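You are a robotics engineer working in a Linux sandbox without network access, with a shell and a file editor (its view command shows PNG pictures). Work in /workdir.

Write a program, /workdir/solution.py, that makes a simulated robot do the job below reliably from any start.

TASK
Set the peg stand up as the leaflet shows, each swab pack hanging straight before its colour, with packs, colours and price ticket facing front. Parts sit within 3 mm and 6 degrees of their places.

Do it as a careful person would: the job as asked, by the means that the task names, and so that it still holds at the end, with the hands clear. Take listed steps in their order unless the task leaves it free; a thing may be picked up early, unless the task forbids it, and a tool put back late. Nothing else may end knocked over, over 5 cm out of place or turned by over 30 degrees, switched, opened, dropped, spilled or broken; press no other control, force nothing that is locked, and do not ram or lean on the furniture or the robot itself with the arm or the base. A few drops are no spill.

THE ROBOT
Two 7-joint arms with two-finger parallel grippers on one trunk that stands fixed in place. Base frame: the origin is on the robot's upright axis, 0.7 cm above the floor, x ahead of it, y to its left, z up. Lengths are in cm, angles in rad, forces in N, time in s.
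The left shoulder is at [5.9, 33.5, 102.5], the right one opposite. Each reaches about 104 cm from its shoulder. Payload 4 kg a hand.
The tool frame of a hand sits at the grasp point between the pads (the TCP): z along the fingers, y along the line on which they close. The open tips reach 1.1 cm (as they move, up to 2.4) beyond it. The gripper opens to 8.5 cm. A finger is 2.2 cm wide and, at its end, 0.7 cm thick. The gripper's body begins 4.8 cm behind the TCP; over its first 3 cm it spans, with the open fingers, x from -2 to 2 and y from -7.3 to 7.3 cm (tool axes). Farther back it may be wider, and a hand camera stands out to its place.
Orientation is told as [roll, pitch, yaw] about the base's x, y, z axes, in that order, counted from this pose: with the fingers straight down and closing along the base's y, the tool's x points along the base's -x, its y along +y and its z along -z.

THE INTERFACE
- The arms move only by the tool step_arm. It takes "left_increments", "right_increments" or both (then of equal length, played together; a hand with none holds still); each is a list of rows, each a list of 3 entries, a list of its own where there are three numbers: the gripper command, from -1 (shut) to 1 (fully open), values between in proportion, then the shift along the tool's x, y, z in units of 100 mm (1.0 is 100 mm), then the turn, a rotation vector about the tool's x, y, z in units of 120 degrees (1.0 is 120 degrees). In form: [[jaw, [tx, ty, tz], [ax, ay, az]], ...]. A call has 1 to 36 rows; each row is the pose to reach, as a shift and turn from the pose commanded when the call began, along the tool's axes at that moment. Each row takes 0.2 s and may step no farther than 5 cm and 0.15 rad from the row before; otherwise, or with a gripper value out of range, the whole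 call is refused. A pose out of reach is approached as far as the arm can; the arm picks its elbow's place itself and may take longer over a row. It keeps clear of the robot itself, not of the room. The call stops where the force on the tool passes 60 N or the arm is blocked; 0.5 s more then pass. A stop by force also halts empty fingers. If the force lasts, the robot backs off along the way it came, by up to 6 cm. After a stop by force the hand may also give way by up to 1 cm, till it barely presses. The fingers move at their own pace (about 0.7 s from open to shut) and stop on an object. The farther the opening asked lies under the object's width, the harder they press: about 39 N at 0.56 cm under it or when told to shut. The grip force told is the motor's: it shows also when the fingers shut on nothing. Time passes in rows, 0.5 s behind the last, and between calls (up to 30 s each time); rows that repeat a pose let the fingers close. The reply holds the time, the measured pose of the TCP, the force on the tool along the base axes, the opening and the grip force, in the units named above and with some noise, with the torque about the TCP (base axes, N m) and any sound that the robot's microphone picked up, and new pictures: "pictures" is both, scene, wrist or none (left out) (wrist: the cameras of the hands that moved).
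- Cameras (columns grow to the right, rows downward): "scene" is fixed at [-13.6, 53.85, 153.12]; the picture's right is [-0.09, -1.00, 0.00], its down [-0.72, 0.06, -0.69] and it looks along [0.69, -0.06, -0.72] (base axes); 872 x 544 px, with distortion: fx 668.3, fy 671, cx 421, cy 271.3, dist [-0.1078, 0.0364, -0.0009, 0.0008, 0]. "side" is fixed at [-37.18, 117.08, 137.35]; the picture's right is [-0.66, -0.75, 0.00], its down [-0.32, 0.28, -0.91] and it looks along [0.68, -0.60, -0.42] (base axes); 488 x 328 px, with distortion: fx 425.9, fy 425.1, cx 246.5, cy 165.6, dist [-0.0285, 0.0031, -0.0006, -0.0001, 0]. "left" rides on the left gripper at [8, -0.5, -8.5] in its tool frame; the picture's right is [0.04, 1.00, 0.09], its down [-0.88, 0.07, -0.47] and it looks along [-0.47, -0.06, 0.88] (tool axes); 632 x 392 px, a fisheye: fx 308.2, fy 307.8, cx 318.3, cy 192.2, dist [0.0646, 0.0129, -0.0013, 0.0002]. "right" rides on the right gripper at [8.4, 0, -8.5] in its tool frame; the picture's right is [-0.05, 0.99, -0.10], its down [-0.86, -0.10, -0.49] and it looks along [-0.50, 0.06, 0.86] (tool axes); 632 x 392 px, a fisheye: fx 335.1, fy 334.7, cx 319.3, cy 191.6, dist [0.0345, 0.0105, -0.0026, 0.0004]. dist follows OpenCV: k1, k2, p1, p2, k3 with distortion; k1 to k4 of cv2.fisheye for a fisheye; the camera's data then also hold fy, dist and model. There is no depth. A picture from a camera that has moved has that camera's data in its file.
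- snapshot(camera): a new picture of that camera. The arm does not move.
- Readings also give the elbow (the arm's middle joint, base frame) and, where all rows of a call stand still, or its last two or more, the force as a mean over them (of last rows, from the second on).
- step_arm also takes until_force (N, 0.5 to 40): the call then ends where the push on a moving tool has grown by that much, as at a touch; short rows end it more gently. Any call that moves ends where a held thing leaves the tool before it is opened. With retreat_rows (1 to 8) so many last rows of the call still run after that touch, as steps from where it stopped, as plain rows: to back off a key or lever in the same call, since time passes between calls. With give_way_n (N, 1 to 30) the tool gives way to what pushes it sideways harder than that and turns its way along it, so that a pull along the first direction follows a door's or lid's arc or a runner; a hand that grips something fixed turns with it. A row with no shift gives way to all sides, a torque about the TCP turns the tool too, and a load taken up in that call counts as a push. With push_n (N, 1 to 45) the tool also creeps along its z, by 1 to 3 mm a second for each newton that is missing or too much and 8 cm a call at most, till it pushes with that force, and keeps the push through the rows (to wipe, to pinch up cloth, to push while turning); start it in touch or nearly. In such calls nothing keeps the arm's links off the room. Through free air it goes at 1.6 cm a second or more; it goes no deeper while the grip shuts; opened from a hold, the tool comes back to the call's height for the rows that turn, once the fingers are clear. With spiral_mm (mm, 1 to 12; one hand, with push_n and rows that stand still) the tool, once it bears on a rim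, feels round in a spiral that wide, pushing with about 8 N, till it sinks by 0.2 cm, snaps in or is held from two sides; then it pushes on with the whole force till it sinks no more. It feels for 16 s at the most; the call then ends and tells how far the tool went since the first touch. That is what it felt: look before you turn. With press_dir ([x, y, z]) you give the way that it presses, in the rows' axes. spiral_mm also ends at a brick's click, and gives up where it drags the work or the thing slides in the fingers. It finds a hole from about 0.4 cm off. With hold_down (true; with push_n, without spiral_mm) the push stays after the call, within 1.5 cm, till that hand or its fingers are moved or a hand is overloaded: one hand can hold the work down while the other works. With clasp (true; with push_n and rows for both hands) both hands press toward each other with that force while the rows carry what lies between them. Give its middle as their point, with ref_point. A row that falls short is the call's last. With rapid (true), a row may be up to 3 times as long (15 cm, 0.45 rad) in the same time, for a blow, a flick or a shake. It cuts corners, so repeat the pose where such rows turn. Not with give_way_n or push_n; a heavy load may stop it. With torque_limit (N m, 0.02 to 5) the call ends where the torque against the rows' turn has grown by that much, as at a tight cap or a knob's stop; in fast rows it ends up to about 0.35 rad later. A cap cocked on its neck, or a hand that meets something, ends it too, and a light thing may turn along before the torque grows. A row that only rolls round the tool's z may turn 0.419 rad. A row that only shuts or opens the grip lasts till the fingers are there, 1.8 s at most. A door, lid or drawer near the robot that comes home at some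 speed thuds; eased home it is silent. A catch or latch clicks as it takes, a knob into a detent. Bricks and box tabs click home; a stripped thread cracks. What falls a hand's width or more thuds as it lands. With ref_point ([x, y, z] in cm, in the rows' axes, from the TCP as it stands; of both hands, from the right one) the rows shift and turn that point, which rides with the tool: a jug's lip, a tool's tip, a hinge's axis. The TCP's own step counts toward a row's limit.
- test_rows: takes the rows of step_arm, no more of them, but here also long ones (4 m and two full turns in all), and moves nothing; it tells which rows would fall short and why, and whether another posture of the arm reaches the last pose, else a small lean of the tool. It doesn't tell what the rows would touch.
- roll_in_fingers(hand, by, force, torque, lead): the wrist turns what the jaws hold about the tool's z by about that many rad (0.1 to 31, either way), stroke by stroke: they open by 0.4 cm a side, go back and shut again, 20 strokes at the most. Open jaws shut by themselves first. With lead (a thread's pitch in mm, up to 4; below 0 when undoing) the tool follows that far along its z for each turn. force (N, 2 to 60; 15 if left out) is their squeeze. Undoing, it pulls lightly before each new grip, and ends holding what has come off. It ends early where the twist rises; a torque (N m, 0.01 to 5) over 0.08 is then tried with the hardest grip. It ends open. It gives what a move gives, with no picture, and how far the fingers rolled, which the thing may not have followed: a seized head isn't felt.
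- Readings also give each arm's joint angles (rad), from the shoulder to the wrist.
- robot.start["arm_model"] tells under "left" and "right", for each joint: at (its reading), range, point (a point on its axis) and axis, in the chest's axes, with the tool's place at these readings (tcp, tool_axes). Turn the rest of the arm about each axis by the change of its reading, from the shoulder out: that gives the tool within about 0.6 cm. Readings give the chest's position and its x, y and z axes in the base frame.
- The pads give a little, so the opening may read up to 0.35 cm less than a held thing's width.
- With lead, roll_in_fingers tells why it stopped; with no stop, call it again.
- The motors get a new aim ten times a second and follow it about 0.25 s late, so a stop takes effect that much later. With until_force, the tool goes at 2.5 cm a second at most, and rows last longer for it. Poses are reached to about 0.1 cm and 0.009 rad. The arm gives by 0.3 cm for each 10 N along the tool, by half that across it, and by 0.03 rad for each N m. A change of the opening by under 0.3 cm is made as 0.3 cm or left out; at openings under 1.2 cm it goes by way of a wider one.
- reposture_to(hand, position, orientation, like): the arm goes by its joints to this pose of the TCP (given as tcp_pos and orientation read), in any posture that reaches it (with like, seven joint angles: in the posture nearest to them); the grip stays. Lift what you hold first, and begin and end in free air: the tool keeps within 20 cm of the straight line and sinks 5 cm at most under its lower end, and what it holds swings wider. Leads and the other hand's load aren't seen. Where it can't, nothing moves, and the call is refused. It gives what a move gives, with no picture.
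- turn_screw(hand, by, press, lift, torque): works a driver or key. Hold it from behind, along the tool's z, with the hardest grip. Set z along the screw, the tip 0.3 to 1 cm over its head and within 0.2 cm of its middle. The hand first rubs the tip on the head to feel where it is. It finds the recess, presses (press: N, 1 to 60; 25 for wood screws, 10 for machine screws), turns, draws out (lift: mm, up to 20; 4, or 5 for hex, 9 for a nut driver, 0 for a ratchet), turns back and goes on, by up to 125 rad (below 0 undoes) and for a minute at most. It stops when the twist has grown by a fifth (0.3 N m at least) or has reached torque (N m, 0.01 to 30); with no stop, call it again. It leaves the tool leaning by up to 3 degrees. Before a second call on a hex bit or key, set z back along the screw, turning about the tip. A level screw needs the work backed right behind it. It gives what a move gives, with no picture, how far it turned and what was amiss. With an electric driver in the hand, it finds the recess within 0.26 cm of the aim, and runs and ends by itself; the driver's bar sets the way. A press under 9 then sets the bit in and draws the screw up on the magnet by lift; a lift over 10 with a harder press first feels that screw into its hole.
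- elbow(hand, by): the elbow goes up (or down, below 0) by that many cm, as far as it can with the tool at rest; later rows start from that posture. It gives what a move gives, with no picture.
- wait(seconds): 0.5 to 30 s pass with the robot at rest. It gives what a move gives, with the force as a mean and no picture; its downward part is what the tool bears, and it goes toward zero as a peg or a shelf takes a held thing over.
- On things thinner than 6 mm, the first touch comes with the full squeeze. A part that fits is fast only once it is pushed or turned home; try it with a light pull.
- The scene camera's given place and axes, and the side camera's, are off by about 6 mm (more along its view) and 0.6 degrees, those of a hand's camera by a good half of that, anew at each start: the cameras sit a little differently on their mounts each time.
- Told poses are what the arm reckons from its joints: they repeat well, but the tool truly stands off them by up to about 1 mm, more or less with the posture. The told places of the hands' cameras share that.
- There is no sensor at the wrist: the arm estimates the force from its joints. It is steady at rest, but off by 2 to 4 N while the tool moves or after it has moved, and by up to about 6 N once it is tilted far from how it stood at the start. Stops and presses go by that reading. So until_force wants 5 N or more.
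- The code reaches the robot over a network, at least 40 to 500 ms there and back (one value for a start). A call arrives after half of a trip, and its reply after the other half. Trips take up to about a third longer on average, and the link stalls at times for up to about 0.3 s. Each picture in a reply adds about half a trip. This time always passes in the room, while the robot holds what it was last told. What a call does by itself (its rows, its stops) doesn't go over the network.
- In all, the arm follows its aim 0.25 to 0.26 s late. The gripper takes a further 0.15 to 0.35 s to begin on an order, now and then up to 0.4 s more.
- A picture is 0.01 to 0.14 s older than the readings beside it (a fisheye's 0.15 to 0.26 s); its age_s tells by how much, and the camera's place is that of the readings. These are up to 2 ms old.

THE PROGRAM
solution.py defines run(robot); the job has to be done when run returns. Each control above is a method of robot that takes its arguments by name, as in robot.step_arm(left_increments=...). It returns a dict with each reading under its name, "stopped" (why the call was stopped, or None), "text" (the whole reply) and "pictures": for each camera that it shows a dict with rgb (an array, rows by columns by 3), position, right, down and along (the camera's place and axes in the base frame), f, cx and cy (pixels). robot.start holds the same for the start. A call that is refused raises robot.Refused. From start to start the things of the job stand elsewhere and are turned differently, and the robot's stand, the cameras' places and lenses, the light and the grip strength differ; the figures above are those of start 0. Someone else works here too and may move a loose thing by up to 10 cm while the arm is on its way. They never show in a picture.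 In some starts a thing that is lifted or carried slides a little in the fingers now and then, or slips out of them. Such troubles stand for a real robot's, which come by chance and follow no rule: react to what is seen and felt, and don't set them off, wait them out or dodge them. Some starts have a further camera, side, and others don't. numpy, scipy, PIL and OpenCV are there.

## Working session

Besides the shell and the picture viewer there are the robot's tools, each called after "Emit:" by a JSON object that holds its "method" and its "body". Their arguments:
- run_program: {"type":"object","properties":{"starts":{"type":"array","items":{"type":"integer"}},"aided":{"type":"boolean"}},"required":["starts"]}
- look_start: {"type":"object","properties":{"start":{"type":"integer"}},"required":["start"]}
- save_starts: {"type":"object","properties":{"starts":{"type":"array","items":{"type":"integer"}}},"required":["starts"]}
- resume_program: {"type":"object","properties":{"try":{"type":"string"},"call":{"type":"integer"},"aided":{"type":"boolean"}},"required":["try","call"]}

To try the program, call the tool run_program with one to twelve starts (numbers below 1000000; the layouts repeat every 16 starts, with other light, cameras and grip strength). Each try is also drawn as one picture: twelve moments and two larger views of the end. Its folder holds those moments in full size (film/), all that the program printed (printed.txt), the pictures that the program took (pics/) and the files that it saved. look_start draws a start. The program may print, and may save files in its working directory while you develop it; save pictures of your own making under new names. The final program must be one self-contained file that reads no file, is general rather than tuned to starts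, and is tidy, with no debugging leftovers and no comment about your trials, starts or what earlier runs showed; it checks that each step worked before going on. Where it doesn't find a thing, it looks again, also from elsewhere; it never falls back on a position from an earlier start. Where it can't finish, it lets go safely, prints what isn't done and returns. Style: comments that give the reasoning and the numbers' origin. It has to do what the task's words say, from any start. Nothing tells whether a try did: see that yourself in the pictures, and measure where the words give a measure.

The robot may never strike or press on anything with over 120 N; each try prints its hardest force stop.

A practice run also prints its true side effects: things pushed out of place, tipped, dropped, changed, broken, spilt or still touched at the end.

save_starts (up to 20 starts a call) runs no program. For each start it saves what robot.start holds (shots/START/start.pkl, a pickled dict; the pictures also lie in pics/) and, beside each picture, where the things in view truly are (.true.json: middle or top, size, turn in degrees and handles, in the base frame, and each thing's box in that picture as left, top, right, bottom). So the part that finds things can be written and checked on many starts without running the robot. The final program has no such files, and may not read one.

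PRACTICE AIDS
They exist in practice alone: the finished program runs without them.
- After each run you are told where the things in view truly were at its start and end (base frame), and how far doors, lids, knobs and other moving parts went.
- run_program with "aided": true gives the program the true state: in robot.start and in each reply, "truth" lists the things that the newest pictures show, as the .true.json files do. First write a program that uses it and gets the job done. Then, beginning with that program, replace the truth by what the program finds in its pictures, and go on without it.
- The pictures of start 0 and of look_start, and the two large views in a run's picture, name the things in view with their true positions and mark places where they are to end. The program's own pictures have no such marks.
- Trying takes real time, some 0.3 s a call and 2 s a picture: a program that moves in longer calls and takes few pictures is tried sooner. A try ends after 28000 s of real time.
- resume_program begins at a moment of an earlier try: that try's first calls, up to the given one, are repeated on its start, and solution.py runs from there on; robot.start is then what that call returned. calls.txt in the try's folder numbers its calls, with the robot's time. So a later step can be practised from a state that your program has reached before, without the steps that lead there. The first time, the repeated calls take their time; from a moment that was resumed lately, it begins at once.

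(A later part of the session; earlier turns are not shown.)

```bash
cd /workdir && cat src/e_bench.py
```

```text
# ---------------------------------------------------------------- looking and getting about

# Poses of the hand in the board's frame: place, the side that the camera is on, and the fingers'
# lean toward that side (degrees). The survey keeps 5 cm over the panel, the tallest part. The
# views of the foot differ in side and lean as much as they can, which shows how the camera sits.
SURVEY = (((-12, -15, 25), 180, 15), ((-36, -12, 25), 180, 15), ((-28, 11, 26), 90, 0),
          ((0, -2, 27), 90, 15), ((24, -6, 25), 90, 20), ((6, -14, 25), 0, 10))
FOOT_VIEWS = (((4, 0, 9), 0, -15), ((0, 0, 10), 0, 25), ((-2, 0, 10), 90, 10),
              ((0, 0, 10), 180, 25), ((-4, 0, 9), 180, -15))
AREA = np.array([(-56, -22), (44, 24)])     # where parts may be: the board and the bench round it


def hand_pose(place, side, lean):
    side, lean = level(np.radians(side)), np.radians(lean)
    return frame(place, side * np.sin(lean) - Z * np.cos(lean), side)


class Thing:
    """A part at a pose."""

    def __init__(self, part, T, merit=1.0):
        self.part, self.pose, self.merit = part, T, merit
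        self.place = self.grasp = None      # once on the stand: where it belongs, how it was held

    @property
    def middle(self):
        return apply(self.pose, self.part.middle)

    @property
    def solid(self):
        return self.part.solid.at(self.pose)


class Bench:
    """What is known of the workplace, and the ways to look at it and to move over it."""

    def __init__(self, robot):
        self.robot, self.arm, self.helper = robot, Arm(robot, "left"), Arm(robot, "right")
        self.mount, self.white = np.eye(4), (200, 200, 200)
        self.lens = inv(self.arm.tool) @ View(robot.start["pictures"]["left"]).told
        self.board, self.kit = None, Kit(0.97)
        self.loose, self.built = [], []
        self.guest = NO_BOXES               # the right hand, while it is over the board
        self.fell = {}                      # the parts that fell, with their x axes as they did
        self.load = None                    # the Thing in the hand, with its pose in the tool frame

    def obstacles(self, *but):
        things = [thing.solid for thing in self.loose + self.built if thing not in but]
        return sum(things, self.kit.fittings.at(self.board) + self.guest)

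    def floor(self, points):
        return self.board[2, 3] + self.kit.floor(apply(inv(self.board), points))

    def body(self):
        """The hand with what it holds, in the tool frame."""
        return hand_boxes(self.arm.opening) + (self.load.solid if self.load else NO_BOXES)

    def room(self, poses):
        """The least room that the hand and its load have at these poses."""
        body, around = self.body(), self.obstacles() + (self.kit.leaflet + self.kit.ground).at(self.board)
        return min(body.at(T).gap(around) for T in poses)

    def way_over(self, goal, height, round_front=False):
        """The poses of a way to over the goal, with all of the hand and its load above this height."""
        arm, corners = self.arm, self.body().corners()
        height -= min((corners @ T[2, :3]).min() for T in arm.swing(arm.aim, goal))
        stops = [arm.within_reach(shift(z=max(height - T[2, 3], 0)) @ T) for T in (arm.aim, goal)]
        if round_front:
            along, back = self.board[:3, :2].T
            stops.insert(1, arm.within_reach(pose((stops[0] - stops[1])[:3, 3] @ along * along - 4 * back) @ stops[1]))
        return sum(map(arm.swing, stops, stops[1:]), between(arm.aim, stops[0], ROW_STEP, ROW_ANGLE))

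    def low_ways(self, goal):
        """The direct way if it is short. A load is also carried low and round the stand rather
        than over it; from 7 cm on it clears the hooks and the ticket wherever they are."""
        if norm(goal[:3, 3] - self.arm.aim[:3, 3]) < 30:
            yield self.arm.swing(self.arm.aim, goal)
        for height, round_front in itertools.product((7, 11, 15) if self.load else (), (False, True)):
            way = self.way_over(goal, self.board[2, 3] + height, round_front)
            yield way + between(way[-1], goal, ROW_STEP, ROW_ANGLE)

    def go(self, goal):
        """Go to a pose in free air: by a low way if one is clear, else over the top of everything,
        which is safe even if something has been moved meanwhile."""
        arm = self.arm
        wanted, strain = arm.posture(goal)
        if wanted is None:
            raise Failed("a pose is out of reach")
        ends = [(T[:3, 3], self.room([T]) - 0.3) for T in (arm.aim, goal)]

        def clear(way):
            """Whether there are 2.5 cm of room, or near the ends about as much as there."""
            return all(self.room([T]) > min(2.5, *(room + 0.15 * norm(T[:3, 3] - end) for end, room in ends)) for T in way)

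        for way in self.low_ways(goal) if arm.strain(arm.joints) < max(2, strain + 1) else ():
            if clear(way) and all(arm.posture(T)[1] < max(3, strain + 1) for T in way[::3]):
                self.load and log("low way", len(way), max(T[2, 3] for T in way) - self.board[2, 3])  #dev
                arm.follow(*way, goal)
                if arm.is_at(goal) and arm.strain(arm.joints) < strain + 2:
                    return
                break
        way = self.way_over(goal, self.obstacles().corners()[:, 2].max() + 3.5)
        arm.follow(*way)
        # Left to itself the arm drifts toward its joints' ends; set it right while up here.
        over = way[-1]
        posture = arm.posture(over, like=wanted)[0]
        if posture is not None and (not arm.is_at(over) or abs(arm.joints - posture).max() > 0.7):
            arm.reposture(over, posture)
        if not arm.is_at(over) and not clear(between(arm.aim, goal, ROW_STEP, ROW_ANGLE)):
            raise Failed("the arm did not get over its goal")
        arm.follow(goal, goal)
        if not arm.is_at(goal):
            raise Failed("the arm fell short of its goal")

    # -- pictures

    def look(self):
        picture = self.robot.snapshot(camera="left")["pictures"]["left"]
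        return View(picture, self.arm.tool, self.arm.opening).correct(self.mount, self.white)

    def tour(self, poses):
        """Pictures from those of the poses that can be reached, each raised till it has room."""
        views = []
        for T in poses:
            for up in range(0, 20, 3):
                goal = self.arm.within_reach(shift(z=up) @ T)
                if self.room([goal]) > 3 and self.arm.posture(goal)[1] < 3:
                    with contextlib.suppress(Failed):
                        self.go(goal)
                    if self.arm.stopped:
                        raise Failed(f"the arm {self.arm.stopped}")
                    views.append(self.look())
                    break
        return views

    def viewpoint(self, target, direction, distance):
        """A handy pose with the camera that way from the target, as near as there is room for."""
        outward = np.degrees(heading(target - self.arm.shoulder))
        options = []
        for far, side, lean in itertools.product((0, 4, 9, 15), range(-120, 121, 30), (-15, 0, 15, 30, 45)):
            T = hand_pose((0, 0, 0), outward + side, lean)
            T[:3, 3] = target + (distance + far) * unit(direction) - (T @ self.lens)[:3, 3]
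            # The target shows best a little above the picture's middle, clear of the fingers.
            across, down, _ = unit(apply(inv(T @ self.lens), target))
            if abs(across) < 0.55 and abs(down + 0.08) < 0.25:
                cost = (self.arm.posture(T)[1] + far / 6 + across ** 2 + 8 * (down + 0.08) ** 2
                        + 0.15 * norm(rotvec(inv(T) @ self.arm.tool)))
                options.append((cost, T))
        for cost, T in sorted(options, key=cost_of):
            if cost < 6 and self.room([T, shift(z=8) @ T]) > 3 and np.allclose(self.arm.within_reach(T), T):
                return T
        return None

    def look_at(self, target, directions, distance):
        views = []
        for direction in directions:
            T = self.viewpoint(target, direction, distance)
            views += self.tour([] if T is None else [T])
        return views

    # -- the board and the camera

    def fit_foot(self, views, reaches, rise):
        """Fit the foot's pose, the kit's scale and the camera's mount to all the views at once."""
        def board(x):
            return self.board @ shift(*x[:3]) @ turn(x[3] * Z)

        x, share = fit(self.kit.foot, views, lambda x: board(x) @ np.diag([1 + x[4]] * 3 + [1]),
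                       (3, 3, rise, 0.06, 0.03) + (0.4,) * 3 + (0.007,) * 3, reaches,
                       sum((thing.solid for thing in self.loose), NO_BOXES), lambda x: nudge(x[5:]))
        self.board, self.kit, self.mount = board(x), Kit(self.kit.scale * (1 + x[4])), nudge(x[5:])
        log("foot", x, share, self.kit.scale, self.board[:3, 3], np.degrees(heading(self.board[:3, 0])))  #dev
        return share

    def find_board(self):
        """Find the board roughly from the fixed cameras, then exactly from above, and its parts."""
        pictures = [View(picture) for picture in self.robot.start["pictures"].values()]
        heights = self.arm.shoulder[2] - np.arange(20, 42, 2)
        for _ in range(3):
            self.board = rough_boards(pictures, self.arm.shoulder, heights)[0]
            views = self.tour([self.board @ hand_pose(*view) for view in SURVEY])
            if views and self.fit_foot(views, (30, 22, 15, 10, 6, 4, 3, 2), 2) > 0.5:
                break
            pictures += views
            self.kit, self.mount = Kit(0.97), np.eye(4)
        else:
            raise Failed("the stand's foot was not found")
        # The brighter part of the board's label, between its letters, is white paper.
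        label = plane(self.board, *self.kit.scale * np.linspace((-5, -12.8), (5, -11.4), 20).T).reshape(-1, 3)
        colours = np.concatenate([sample(view.rgb, view.pixels(label)) for view in views])
        self.white = np.median(colours[colours[:, 2] >= np.quantile(colours[:, 2], 0.7)], 0)
        self.take_stock([view.correct(self.mount, self.white) for view in views])
        views += self.tour([self.board @ hand_pose(*view) for view in FOOT_VIEWS])
        self.fit_foot(views, (14, 9, 6, 4, 3, 2), 2)
        if self.touch_foot():
            self.fit_foot(views, (14, 9, 6, 4, 3, 2), 0.01)

    def touch_foot(self):
        """Feel the foot's height: pictures can hardly tell it from the camera's shift along its view."""
        arm = self.arm
        touch = self.board @ hand_pose((FOOT_TOP * self.kit.scale + tip_reach(0)) * Z, 90, 0)
        self.go(shift(z=6) @ touch)
        arm.grip(0)
        self.arm.follow(shift(z=1.2) @ touch)
        felt = not arm.line(shift(z=-0.9) @ touch, step=0.1, until_force=6)
        log("touch", felt, arm.tool[2, 3] - touch[2, 3], arm.force)  #dev
        if felt:
            self.board = shift(z=arm.tool[2, 3] - touch[2, 3]) @ self.board
        self.arm.follow(shift(z=6) @ touch)
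        arm.grip(FULL_OPENING)
        return felt

    # -- the parts

    def sightings(self, part, views, area, fallen=None):
        """Things that may be such a part, standing, or else fallen over and lying about that high."""
        stances, height = [stance for stance, _ in part.stances], part.stances[0][1]
        rise, tilt, reaches = 0, 0, (8, 5, 3, 2)
        doubt = (0.5, 0.5, 0.05, 0.02, 0.005, 0.1)
        if part.kind == "hook":             # it may rest askew across an edge
            rise, doubt = 0.5, (0.5,) * 3 + (0.06,) * 3
        if fallen:                          # a flat part's outline is the same either face up
            leaning = np.arccos(min(fallen / part.focus[2], 0.9)) if fallen > 4 else QUARTER
            stances, height = [shift(z=fallen) @ turn(-leaning * X) @ pose(-part.focus)], fallen
            rise, tilt, reaches, doubt = 1, 0.4, (22, 16, 12) + reaches, (1,) * 3 + (0.3,) * 3
        cell = 0.4
        grid = plane(np.eye(4), *(np.arange(*ends, cell) for ends in area.T))
        grid[..., 2] = self.kit.floor(grid) + height
        for spot in spots(part.paint, views, apply(self.board, grid), cell, 7 if part.kind == "hook" else 3):
            showing = [view for view in views if view.paint_at(part.paint, spot[None])[0, 1] > 0.5]
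            nearest = sorted(showing, key=lambda view: norm(view.camera[:3, 3] - spot))[:4]
            poses = []
            for stance in stances:
                least = 0 if fallen else apply(stance, part.focus)[2] - 0.4 * rise
                poses.extend(search(part, nearest, pose(spot - height * Z) @ stance, rise, tilt,
                                    lambda points: self.floor(points) + least))
            for i in np.argsort(-cover(part, nearest, np.array(poses)))[:6]:
                T, share = refine(part, nearest, poses[i], self.obstacles(), doubt, part.focus * bool(fallen), reaches)
                thing = Thing(part, T, share ** 2 * cover(part, nearest, T[None])[0])
                thing.dev = share, nearest  #dev
                yield thing

    def find(self, part, views, area):
        """Bring the list of loose things up to date for this part in this area of the board's frame."""
        def in_area(thing):
            place = apply(inv(self.board), thing.middle)[:2]
            return ((place > area[0] - 1) & (place < area[1] + 1)).all()

        def likely(things):
            """Those that fit well enough, but not the panel's stripes, which look like packs."""
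            stand = sum((thing.solid.grown(0.7) for thing in self.built), NO_BOXES)
            return [thing for thing in things if thing.merit > 0.06 and in_area(thing)
                    and not stand.hold(thing.middle[None])]

        def facing(T):
            """A flat part's print tells its front, and a ticket's top; face down, a fallen ticket
            is taken to have turned as little as it can have."""
            return frontness(part, views, T) + 0.7 * T[:3, 0] @ self.fell.get(part.name, 0 * X)

        self.loose = [thing for thing in self.loose if thing.part.name != part.name or not in_area(thing)]
        found = likely(self.sightings(part, views, area))
        if part.kind != "hook" and (part.name in self.fell or all(thing.merit < 0.15 for thing in found)):
            for height in (0.3, 1.6, 3.2, 5.5) + (8.5, 11.5) * (part.kind == "pack"):
                found += likely(self.sightings(part, views, area, height))
        for thing in sorted(found, key=lambda thing: -thing.merit):
            if all(thing.solid.gap(other.solid) > -0.2 and norm(thing.middle - other.middle) > 0.6 * part.size.max()
                   for other in self.loose if other.part.name == part.name):
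                if part.kind != "hook":
                    flips = (0 * Z, Z) + (X, Y) * int(part.kind == "ticket" and abs(thing.pose[2, 2]) < 0.9)
                    thing.pose = max((thing.pose @ turn(np.pi * axis, part.middle) for axis in flips), key=facing)
                self.loose.append(thing)
                report(self, "found", thing, thing.dev[1], thing.dev[0], sorted([round(float(t.merit), 2) for t in found])[::-1][:3])  #dev
                if part.kind != "hook":     # there is only one of each other part
                    break

    def take_stock(self, views):
        kit, done = self.kit, [thing.part.name for thing in self.built]
        self.loose = []
        for part in (kit.panel, *kit.packs.values(), kit.ticket, kit.hook):
            if done.count(part.name) < (len(NOTCHES) if part is kit.hook else 1):
                self.find(part, views, AREA)

    def inspect(self, thing, again=True):
        """Look closely from three sides for a part where it was last seen, and round about.

        Gives the nearest such thing that is there now, or None.
        """
        part = self.kit.named(thing.part.name)
        if part.kind == "hook" or thing.pose[2, 2] < 0.7:
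            across, target = level(heading(thing.middle - self.arm.shoulder) + QUARTER), thing.middle
        else:
            across, target = thing.pose[:3, 1], apply(thing.pose, 0.7 * part.size[2] * Z)
        across = across * np.sign(across @ ((self.arm.tool @ self.lens)[:3, 3] - target))
        views = self.look_at(target, [Z + 0.5 * across, Z, Z - 0.5 * across], max(16 + 0.5 * part.size[2], 20))
        if len(views) < 2:
            raise Failed("there is no room to look at it")
        self.find(part, views, (apply(inv(self.board), target)[:2] + [[-11], [11]]).clip(*AREA))

        def moved(other):
            return norm((other.middle - target)[:2])

        thing = min((other for other in self.loose if other.part is part and moved(other) < 13),
                    key=lambda other: (other.merit < 0.1, moved(other)), default=None)
        return self.inspect(thing, False) if thing and again and moved(thing) > 4 else thing
```

```bash
cd /workdir && sed -n 1,420p src/f_job.py
```

```text
# ---------------------------------------------------------------- taking and holding

SPARE = 0.8     # the jaws come to a part, and leave it, at least this much wider than it is
# Free places to stand a part on, in front of the rail and the foot and on the bench at the left.
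RESTS = ((-25, -10), (-12, -10), (3, -10), (-45, -4), (-45, 8))
MEETING = (20, -10, 26)     # where the hands meet: over the board, in easy reach of both
WITHDRAWN = 20              # so far back from there the right hand can turn, clear of the left


class Grasp:
    """A way to hold a part: the tool's pose in the part's frame and the width between the pads.

    The hand comes from, and goes to, a pose that lies by back along the fingers. The jaws are
    asked for squeeze less than the width; from 0.56 cm on that is their full force. The
    tips may reach by grazes below the part. A flat grasp only serves to pick up what has fallen;
    a snug one is shaped to just pass the packs that already hang.
    """

    def __init__(self, tips, fingers, camera, width, cost=0.0, squeeze=0.8, back=5.5, grazes=0, flat=False, snug=False):
        self.pose = frame(tips, fingers, camera) @ shift(z=-tip_reach(width))
        self.width, self.cost, self.shut, self.back = width, cost, max(width - squeeze, 0), back
        self.grazes, self.flat, self.snug = grazes, flat, snug

    def hand(self):
        """The open hand on its way to the part, in the part's frame."""
        hand = hand_boxes(self.width + SPARE)
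        return hand.at(self.pose @ shift(z=-self.grazes)) + hand.at(self.pose @ shift(z=-self.back))


def leaning(side, degrees):
    """The fingers' direction when the hand leans so far from the part's top toward that side."""
    return -Z * np.cos(np.radians(degrees)) - side * np.sin(np.radians(degrees))


def grasps(part, scale):
    """The ways to hold a part."""
    wide, thick, high = part.size
    if part.kind == "pack":
        # Lightly by the blister's sides: that spares the card, and the camera sees hole and peg.
        return [Grasp((0, -1.45, high - 5.55), leaning(-Y, 12), Y, 4.4 * scale, squeeze=0.3, back=8, snug=True)]
    if part.kind == "panel":
        # By a tooth, as near the middle as lets the camera look past the end at the slot.
        return [Grasp((wide / 2 - 6) * side + (high - 3.4) * Z, -Z, side, thick) for side in (X, -X)]
    if part.kind == "ticket":
        # By an end, leaning outward, so that the hand passes under and beside the hanging packs.
        return [Grasp((wide / 2 - 1.05) * side + (high - 1.25) * Z, leaning(side, lean), Z, thick,
                      (65 - lean) / 15, back=3.5, snug=True) for side in (X, -X) for lean in (55, 60, 65)]
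    # A hook may lie any way. The tips go as far past its middle as peg and bench allow.
    by_faces = [Grasp(-past * side + up * scale * Z, leaning(side, lean),
                      camera * np.cross(Y, leaning(side, lean)), thick, cost)
                for side in (X, -X) for camera in (1, -1)
                for lean, past, up, cost in ((0, 0, 1.7, 0), (0, 0, 2.9, 1.5), (45, -0.15, 1.8, 1),
                                             (60, 0.15, 2.35, 1.5), (90, 0.55, 2.7, 2),
                                             (110, 0.3, 2.9, 2.5), (130, -0.05, 2.9, 3))]
    by_sides = [Grasp((0, y, up * scale), leaning(-Y, lean), camera * np.cross(X, leaning(-Y, lean)), wide, 1)
                for lean, y, up in ((0, -0.5, 1.7), (45, -0.2, 1.9), (135, -0.2, 1.9)) for camera in (1, -1)]
    return by_faces + by_sides


def flat_grasps(part, scale):
    """The ways to pick up a flat part that has fallen over: gently, across its width."""
    wide, thick, high = part.size
    if part.kind == "pack":
        # By the blister; face down, by the card where the blister stiffens it.
        return [Grasp((0, y, up * scale), leaning(side, lean), camera * np.cross(X, leaning(side, lean)),
                      width, abs(lean - 90) / 30 + abs(up - 5.8) / 3, squeeze=0.25, flat=True)
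                for lean in (50, 70, 90, 110, 130) for up in (4.6, 5.8, 7)[2 * (lean > 120):] for camera in (1, -1)
                for corner in [1.1 * abs(np.cos(np.radians(lean)))]
                for side, y, width in ((-Y, -0.35 - corner, 4.4 * scale), (Y, -0.9 + corner, 5.6 * scale))]
    if part.kind == "ticket":
        return [Grasp((x, -side * thick / 2, high / 2), -side * Y, camera * X, high, 0.5 * (x == 0), squeeze=0.55, grazes=0.35, flat=True)
                for x in (-3.5, 0, 3.5) for side in (1, -1) for camera in (1, -1)]
    return []


def helper_grasps(part, scale):
    """The ways in which the other hand holds such a part while it is taken anew."""
    wide, thick, high = part.size
    if part.kind == "pack":
        return [Grasp(scale * (x * side + (0, -0.7, up)), leaning(side, lean), camera * np.cross(Y, leaning(side, lean)),
                      thick, squeeze=0.3)
                for side in (X, -X) for camera in (1, -1) for lean, x, up in ((90, 0, 1.6), (135, 0, 2))]
    return [Grasp((wide / 2 - 2.2) * side + (high - 2) * Z, leaning(side, lean), camera * Z, thick)
            for side in (X, -X) for camera in (1, -1) for lean in (45, 75)]


class Handler(Bench):
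    """Takes parts, watches them in the fingers and lets them go."""

    def __init__(self, robot):
        super().__init__(robot)
        self.grasp = None       # how the load is held
        self.gripped = None     # the load's pose in the tool frame when it was last known for sure
        self.origins = {}       # where each kind of part was first taken from

    def effort(self, T, grasp, but=None):
        """How awkward it is to have a part at T in this grasp; infinite if it can't be done."""
        tools = [T @ grasp.pose @ shift(z=-back) for back in (0, grasp.back)]
        if tools[0][2, 2] > 0.1:
            return np.inf
        strain = max(self.arm.posture(tool)[1] for tool in tools)
        if strain > 3:
            return np.inf
        packs = [thing for thing in self.built if grasp.snug and thing.part.kind == "pack"]
        around = self.obstacles(but, *packs) + (self.kit.leaflet + self.kit.ground).at(self.board)
        room = grasp.hand().at(T).gap(around)
        return strain + 0.3 / room if room > 0.12 else np.inf

    def plan(self, thing, goals):
        """The cheapest way to one of the goals: its cost, the first grasp, and the pose in which
        to put the thing down if it has to be taken anew on the way (only hooks stand firmly)."""
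        options = grasps(thing.part, self.kit.scale)
        first = np.array([grasp.cost + self.effort(thing.pose, grasp, thing) for grasp in options])
        onward = last = np.array([min(self.effort(T, grasp, thing) for T in goals) for grasp in options])
        log("plan", first, "\n     ", last)  #dev
        rests = self.rests(thing) if thing.part.kind == "hook" and (first + last).min() > 5 else []
        if rests:
            table = np.array([[grasp.cost / 2 + self.effort(T, grasp, thing) for grasp in options] for T in rests])
            for _ in range(2):
                via = table + (table + onward).min(1, keepdims=True) + 1
                onward = np.minimum(last, via.min(0))
        best = np.argmin(first + onward)
        rest = rests[via[:, best].argmin()] if onward[best] < last[best] else None
        log("chosen", best, (first + onward)[best], None if rest is None else (inv(self.board) @ rest)[:3].round(1).tolist())  #dev
        return (first + onward)[best], options[best], rest

    def rests(self, thing):
        """Poses in which the thing could be put down, at the two places with the most room."""
        around, places = self.obstacles(thing), np.array(RESTS) * self.kit.scale
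        places = sorted((self.board @ shift(*place, self.kit.floor(place)) for place in places),
                        key=lambda T: -min(Boxes(T, (1, 1, 1)).gap(around), 2.5))[:2]
        stances = [stance for stance, _ in thing.part.stances[:4]]
        if thing.part.kind != "hook":
            stances += [thing.part.resting(turn(QUARTER * axis)) for axis in (X, -X)]
        poses = [T @ turn(angle * Z) @ stance for T in places for stance in stances
                 for angle in np.radians(np.arange(0, 360, 45))]
        return [T for T in poses if thing.part.solid.at(T).gap(around) > 0.7]

    def grip(self, thing, grasp, doubt=0.05):
        """Grip the thing, whose place is known to about doubt, checking that it is there."""
        arm, part, around = self.arm, thing.part, self.obstacles(thing)
        tool = thing.pose @ grasp.pose
        spare = max((2.0, 1.5, 1.1, SPARE),
                    key=lambda s: min(hand_boxes(grasp.width + s).at(tool).gap(around), s / 2))
        arm.grip(grasp.width + spare)
        self.go(tool @ shift(z=-grasp.back))
        view = self.look()
        T, share = refine(part, [view], thing.pose, around, (doubt,) * 3 + (doubt / 15,) * 3, part.middle)
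        report(self, "hover", Thing(part, T), [view], share, cover(part, [view], T[None]), spare, (T - thing.pose)[:3, 3])  #dev
        if share * cover(part, [view], T[None])[0] < 0.06:
            raise Failed("it is no longer where it was seen")
        tool = T @ grasp.pose
        if grasp.grazes:
            arm.line(tool @ shift(z=0.8), step=0.2, until_force=6)
            there = apply(inv(tool), arm.tool[:3, 3])[2] > -0.6
            log("grazed", apply(inv(tool), arm.tool[:3, 3]))  #dev
        else:
            there = arm.line(tool, until_force=10)
        if not there:
            raise Failed("the fingers met something on their way to it")
        arm.grip(grasp.shut)
        log("gripped", arm.opening, grasp.width, arm.force)  #dev
        self.grasp, self.gripped = grasp, inv(grasp.pose)
        if self.empty() or arm.opening > grasp.width + 0.4:
            raise Failed("the fingers did not close on it")
        (self.built if thing in self.built else self.loose).remove(thing)
        self.origins.setdefault(part.name, T)
        self.load = Thing(part, self.gripped)
        self.load.place = thing.place

    def take(self, thing, grasp, lift=3.0):
        """Grip the thing and lift it; from under the pegs it is drawn forward."""
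        stand = sum((other.solid for other in self.built), NO_BOXES)
        before_stand = thing in self.loose and apply(inv(self.board), thing.middle)[1] < PANEL_Y
        self.grip(thing, grasp)

        def clear_above(out):
            body = self.body().at(pose(-out * self.board[:3, 1]) @ self.arm.aim)
            return all(body.at(shift(z=up)).gap(stand) > 0.5 for up in range(1, 20, 2))

        out = next(filter(clear_above, range(12)), 0) if before_stand else 0
        out and log("out", out)  #dev
        way = [pose(up * Z - out * self.board[:3, 1]) @ self.arm.aim for up in (0.3, lift)]
        if not self.arm.line(shift(z=0.3) @ self.arm.aim, *way, until_force=20):
            raise Failed("it did not lift freely")
        self.check_load()

    def empty(self):
        """Whether the jaws have reached the opening asked, which a part between them prevents."""
        return self.arm.opening < self.grasp.shut + 0.08

    def check_load(self, hanging=True):
        """See how the load lies in the fingers, where it can only slide and turn along the pads.

        A hook or pack that hangs freely may have slid down. Each guess but the first has to fit
        clearly better to be believed.
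        """
        view, part = self.look(), self.load.part
        guesses = [(self.gripped, 0), (self.load.pose, 0.05)]
        if hanging and part.kind in ("hook", "pack"):
            guesses += [(pose(-down * view.tool[2, :3]) @ self.load.pose, 0.09) for down in (0.5, 1, 1.5, 2)]
        found = []
        for start, handicap in guesses:
            x, share = fit(part, [view], lambda x: view.tool @ nudge(x) @ start,
                           (0.2, 0.05, 0.2, 0.003, 0.05, 0.003), (16, 12, 8, 5, 3, 2), self.obstacles())
            found.append(Thing(part, nudge(x) @ start, share - handicap))
        best = max(found, key=lambda thing: thing.merit)
        D = best.pose @ self.grasp.pose  #dev
        report(self, "load", Thing(part, view.tool @ best.pose, best.merit), [view], D[:3, 3].round(2), np.degrees(rotvec(D)).round(1), found.index(best), self.arm.opening)  #dev
        if best.merit < 0.15 or self.empty():
            raise Failed("it is not in the fingers as it was taken")
        self.load.pose = best.pose
        return view

    def holding(self, T):
        """The tool's pose with the load at T."""
        return T @ inv(self.load.pose)

    def held(self):
        """The load as it stands in the base frame."""
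        thing = Thing(self.load.part, self.arm.tool @ self.load.pose)
        thing.place, thing.grasp = self.load.place, self.grasp
        return thing

    def release(self, things):
        """Open the fingers and draw them back; the load joins that list of things."""
        things.append(self.held())
        things is self.built and self.look()  #dev
        self.arm.grip(self.grasp.width + SPARE)
        self.load = None
        self.arm.follow(self.arm.aim @ shift(z=-self.grasp.back))
        return things[-1]

    def put_down(self, T):
        """Lower the load at T till it is felt to stand, and let go."""
        self.go(self.holding(shift(z=3.5) @ T))
        with contextlib.suppress(Failed):
            self.check_load()
        self.arm.line(self.holding(shift(z=2) @ T), self.holding(shift(z=-1.5) @ T), step=0.2, until_force=6)
        return self.release(self.loose)

    def set_aside(self):
        """Put the load down at a free place or back in its holder, upright if that can be done."""
        part, rests = self.load.part, self.rests(self.load)
        if part.kind != "hook" and not self.grasp.flat:
            rests = [self.origins[part.name]]
        if not rests:
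            raise Failed("there is no room to put it down")
        self.put_down(min(rests, key=lambda T: self.effort(T, self.grasp) - 2 * T[2, 2]))

    # -- flat parts that have fallen over

    def way_up(self, thing, T):
        """The cost of the best grasp for the fallen thing if it lay at T, and that grasp."""
        return min(((grasp.cost + self.effort(T, grasp, thing), grasp) for grasp in flat_grasps(thing.part, self.kit.scale)),
                   key=cost_of, default=(np.inf, None))

    def drags(self, thing):
        """Ways to slide the fallen thing to where it can be gripped, the shortest first: the pose
        of the shut fingers on its upper face, and the shift."""
        part, around = thing.part, self.obstacles(thing) + self.kit.leaflet.at(self.board)
        upward = np.sign(thing.pose[2, 1])
        face = part.middle + Y * upward * (upward * part.solid.corners()[:, 1]).max()
        spots = apply(thing.pose, face + 0.2 * part.size * np.array([0 * X, X, -X, Z, -Z]))
        presses = [(i / 4 + abs(lean) / 40, hand_pose(spot, side, lean) @ shift(z=-tip_reach(0) - abs(lean) / 40))
                   for i, spot in enumerate(spots) for side in range(0, 360, 30) for lean in (0, 25, 45, -25)]
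        presses = sorted(((cost + self.arm.posture(T)[1], T) for cost, T in presses), key=cost_of)
        presses = [T for cost, T in presses if cost < 4 and hand_boxes(0).at(T).gap(around) > 0.3]
        lifted = thing.solid.at(shift(z=0.3))
        for length in (2.5, 5, 8, 12):
            options = []
            for way in length * np.array([level(angle) for angle in np.radians(np.arange(0, 360, 30))]):
                steps = [pose(share * way) for share in np.linspace(0.2, 1, 5)]
                if (apply(inv(self.board), thing.middle + way)[1] > -12
                        and min(lifted.at(S).gap(around) for S in steps) > min(lifted.gap(around), 0) - 0.05):
                    options.append((self.way_up(thing, steps[-1] @ thing.pose)[0], steps))
            for cost, steps in sorted(options, key=cost_of):
                for T in presses if np.isfinite(cost) else ():
                    if all(hand_boxes(0).at(S @ T).gap(around) > 0.3 for S in steps):
                        yield T, steps[-1][:3, 3] * (1 + 1 / length)

    def drag(self, thing):
        """Slide a fallen thing into the open, under a light press of the fingertips."""
        arm = self.arm
        for press, way in self.drags(thing):
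            log("drag", way @ self.board[:3, :3], (inv(self.board) @ press)[:3].round(1).tolist())  #dev
            arm.grip(0)
            self.go(press @ shift(z=-4))
            arm.line(shift(z=0.8) @ press, shift(z=-1.5) @ press, step=0.3, until_force=6)
            arm.line(pose(way) @ arm.aim, step=0.4, push_n=7, press_dir=(-arm.aim[2, :3]).tolist())
            log("dragged", arm.force, (arm.tool - press)[:3, 3] @ self.board[:3, :3])  #dev
            thing.pose = pose(way) @ thing.pose
            return arm.follow(arm.aim @ shift(z=-5))
        raise Failed("there is no way to take it as it lies")

    def meetings(self, helping, onward):
        """Ways to hand the load over with these grasps: the cost, the right hand's pose, and how
        far that hand then rolls. The left one comes from above, the right one from its own side."""
        helper, place = self.helper, apply(self.board, MEETING)
        rolls = np.radians(np.arange(0, 360, 15))
        for aside, down in itertools.product((-0.4, 0, 0.4), (0, 0.3, 0.6)):
            fingers = level(heading(place - helper.shoulder) + aside) - down * Z
            tools = [frame(place, fingers, Z) @ turn(roll * Z) for roll in rolls]
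            give, take = (np.array([self.effort(T, grasp) if (T @ grasp.pose)[2, 2] < -0.6 else np.inf
                                    for T in tools @ inv(helping.pose)]) for grasp in (self.grasp, onward))
            for i in np.flatnonzero(np.isfinite(give)):
                joints, strain = helper.posture(tools[i])
                if max(strain, helper.posture(tools[i] @ shift(z=-WITHDRAWN))[1]) < 3:
                    for roll, cost in zip(wrap(rolls - rolls[i]), give[i] + strain + take):
                        yield cost + helper.strain(joints + roll * np.eye(7)[6]), tools[i], roll

    def reach_in(self, tool):
        """Turn the right hand well clear of the left, and bring it to this pose along its fingers."""
        helper, clear = self.helper, tool @ shift(z=-WITHDRAWN)
        posture = helper.posture(clear, like=helper.posture(tool)[0])[0]
        if posture is not None:
            helper.reposture(clear, posture)
        if not (helper.is_at(clear) and helper.line(tool @ shift(z=-5))
                and helper.line(tool, until_force=12) and helper.is_at(tool)):
            raise Failed("the right hand did not get to it")

    def hand_over(self, goal):
        """Have the right hand hold the load and roll it upright, and take it anew for this goal."""
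        part, k, helper = self.load.part, self.kit.scale, self.helper
        onwards = [(grasp.cost + self.effort(goal, grasp), grasp) for grasp in grasps(part, k)]
        cost, tool, roll, helping, onward = min(
            ((cost + more, tool, roll, helping, onward)
             for cost, onward in onwards if np.isfinite(cost) for helping in helper_grasps(part, k)
             if helping.hand().gap(self.grasp.hand() + onward.hand()) > 0.4
             for more, tool, roll in self.meetings(helping, onward)), key=cost_of, default=[np.inf] * 5)
        if not np.isfinite(cost):
            raise Failed("the hands can't both hold it")
        log("hand over", cost, np.degrees(roll), (inv(self.board) @ tool)[:3].round(1).tolist())  #dev
        self.go(self.holding(tool @ inv(helping.pose)))
        self.check_load()
        parked, joints = helper.tool, helper.joints
        try:
            helper.grip(helping.width + 2.5)
            self.reach_in(self.held().pose @ helping.pose)
            self.look()  #dev
            helper.grip(helping.shut)
            log("helper", helper.opening, helping.width, helper.force)  #dev
            if helper.opening < helping.shut + 0.08:
                raise Failed("the right hand did not close on it")
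            self.guest = hand_boxes(helper.opening).at(helper.tool)
            thing, rolled = self.release(self.loose), helper.aim @ turn(roll * Z)
            self.arm.follow(self.arm.aim @ shift(z=-5))
            self.go(rolled @ inv(helping.pose) @ onward.pose @ shift(z=-onward.back - 4))
            helper.follow(rolled)
            thing.pose, self.guest = helper.tool @ inv(helping.pose), hand_boxes(helper.opening).at(helper.tool)
            self.grip(thing, onward, 0.25)
        finally:
            self.dismiss(helping, parked, joints)
        self.check_load()

    def dismiss(self, helping, parked, joints):
        """Send the right hand back. If it is left with the part, it first lowers it to the board."""
        helper = self.helper
        if not self.load and helping.shut + 0.08 < helper.opening < helping.width + 0.5:
            self.arm.grip(self.arm.opening + SPARE)
            self.arm.follow(self.arm.aim @ shift(z=-9))
            self.go(self.board @ hand_pose(*SURVEY[0]))
            over = self.board @ hand_pose((15, -11, MEETING[2]), 90, 40)
            helper.line(frame(over[:3, 3], over[:3, 2], helper.aim[:3, 0]))
            helper.line(shift(z=-MEETING[2]) @ helper.aim, step=0.5, until_force=8)
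        helper.grip(helping.width + 2)
        self.guest = NO_BOXES
        if not helper.is_at(parked):
            helper.line(helper.within_reach(helper.aim @ shift(z=-WITHDRAWN)))
            helper.reposture(parked, joints)

    # -- fetching

    def locate(self, name, skip):
        """A loose thing of this name, seen from near; the whole bench is searched if need be."""
        for again in range(3):
            if again:
                aside = shift(3 * again - 3, 3 * again - 3)
                self.take_stock(self.tour([self.board @ aside @ hand_pose(*view) for view in SURVEY]))
            # Hooks that lie need the room at the notches most, so they come first.
            known = sorted((thing for thing in self.loose if thing.part.name == name),
                           key=lambda thing: (thing.merit < 0.12, thing.pose[2, 2] > 0.7, round(thing.middle[0])))
            for i in range(len(known)):
                thing = self.inspect(known[(skip + i) % len(known)])
                if thing:
                    return thing
        raise Failed("it was not found")

    def fetch(self, name, goals, skip):
        """Get such a part into the hand, if possible held so that it can go to one of the goals."""
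        thing = self.locate(name, skip)
        for _ in range(4):
            cost, grasp, rest = self.plan(thing, goals)
            if not np.isfinite(cost):
                (cost, grasp), rest = self.way_up(thing, thing.pose), None
            if np.isfinite(cost):
                self.take(thing, grasp)
                if rest is None:
                    return
                thing = self.put_down(rest)
            elif thing.part.kind != "hook" and abs(thing.pose[2, 1]) > 0.6:
                self.drag(thing)
            else:
                raise Failed("there is no way to take it as it stands")
            thing = self.inspect(thing)
            if not thing:
                break
        raise Failed("it did not stay as it was put")


# ---------------------------------------------------------------- the job

# The leaflet's steps: a part's name, and how many such are then on the stand. Each part that goes
# in shakes the panel, which has to be righted, and that in turn may shift the packs. So the steps
# are gone through till all have been checked since they were last disturbed.
PANEL, TICKET = [("panel", 1)], [("ticket", 1)]
HOOKS, PACKS = [("hook", count) for count in (1, 2, 3)], [(colour + " pack", 1) for colour in COLOURS]
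STEPS = (PANEL, HOOKS, PANEL, PACKS, TICKET)
ROUNDS, ATTEMPTS = 5, 5
# The depth of each part's slot or notch; how much higher the trailing corner is held on the way
```

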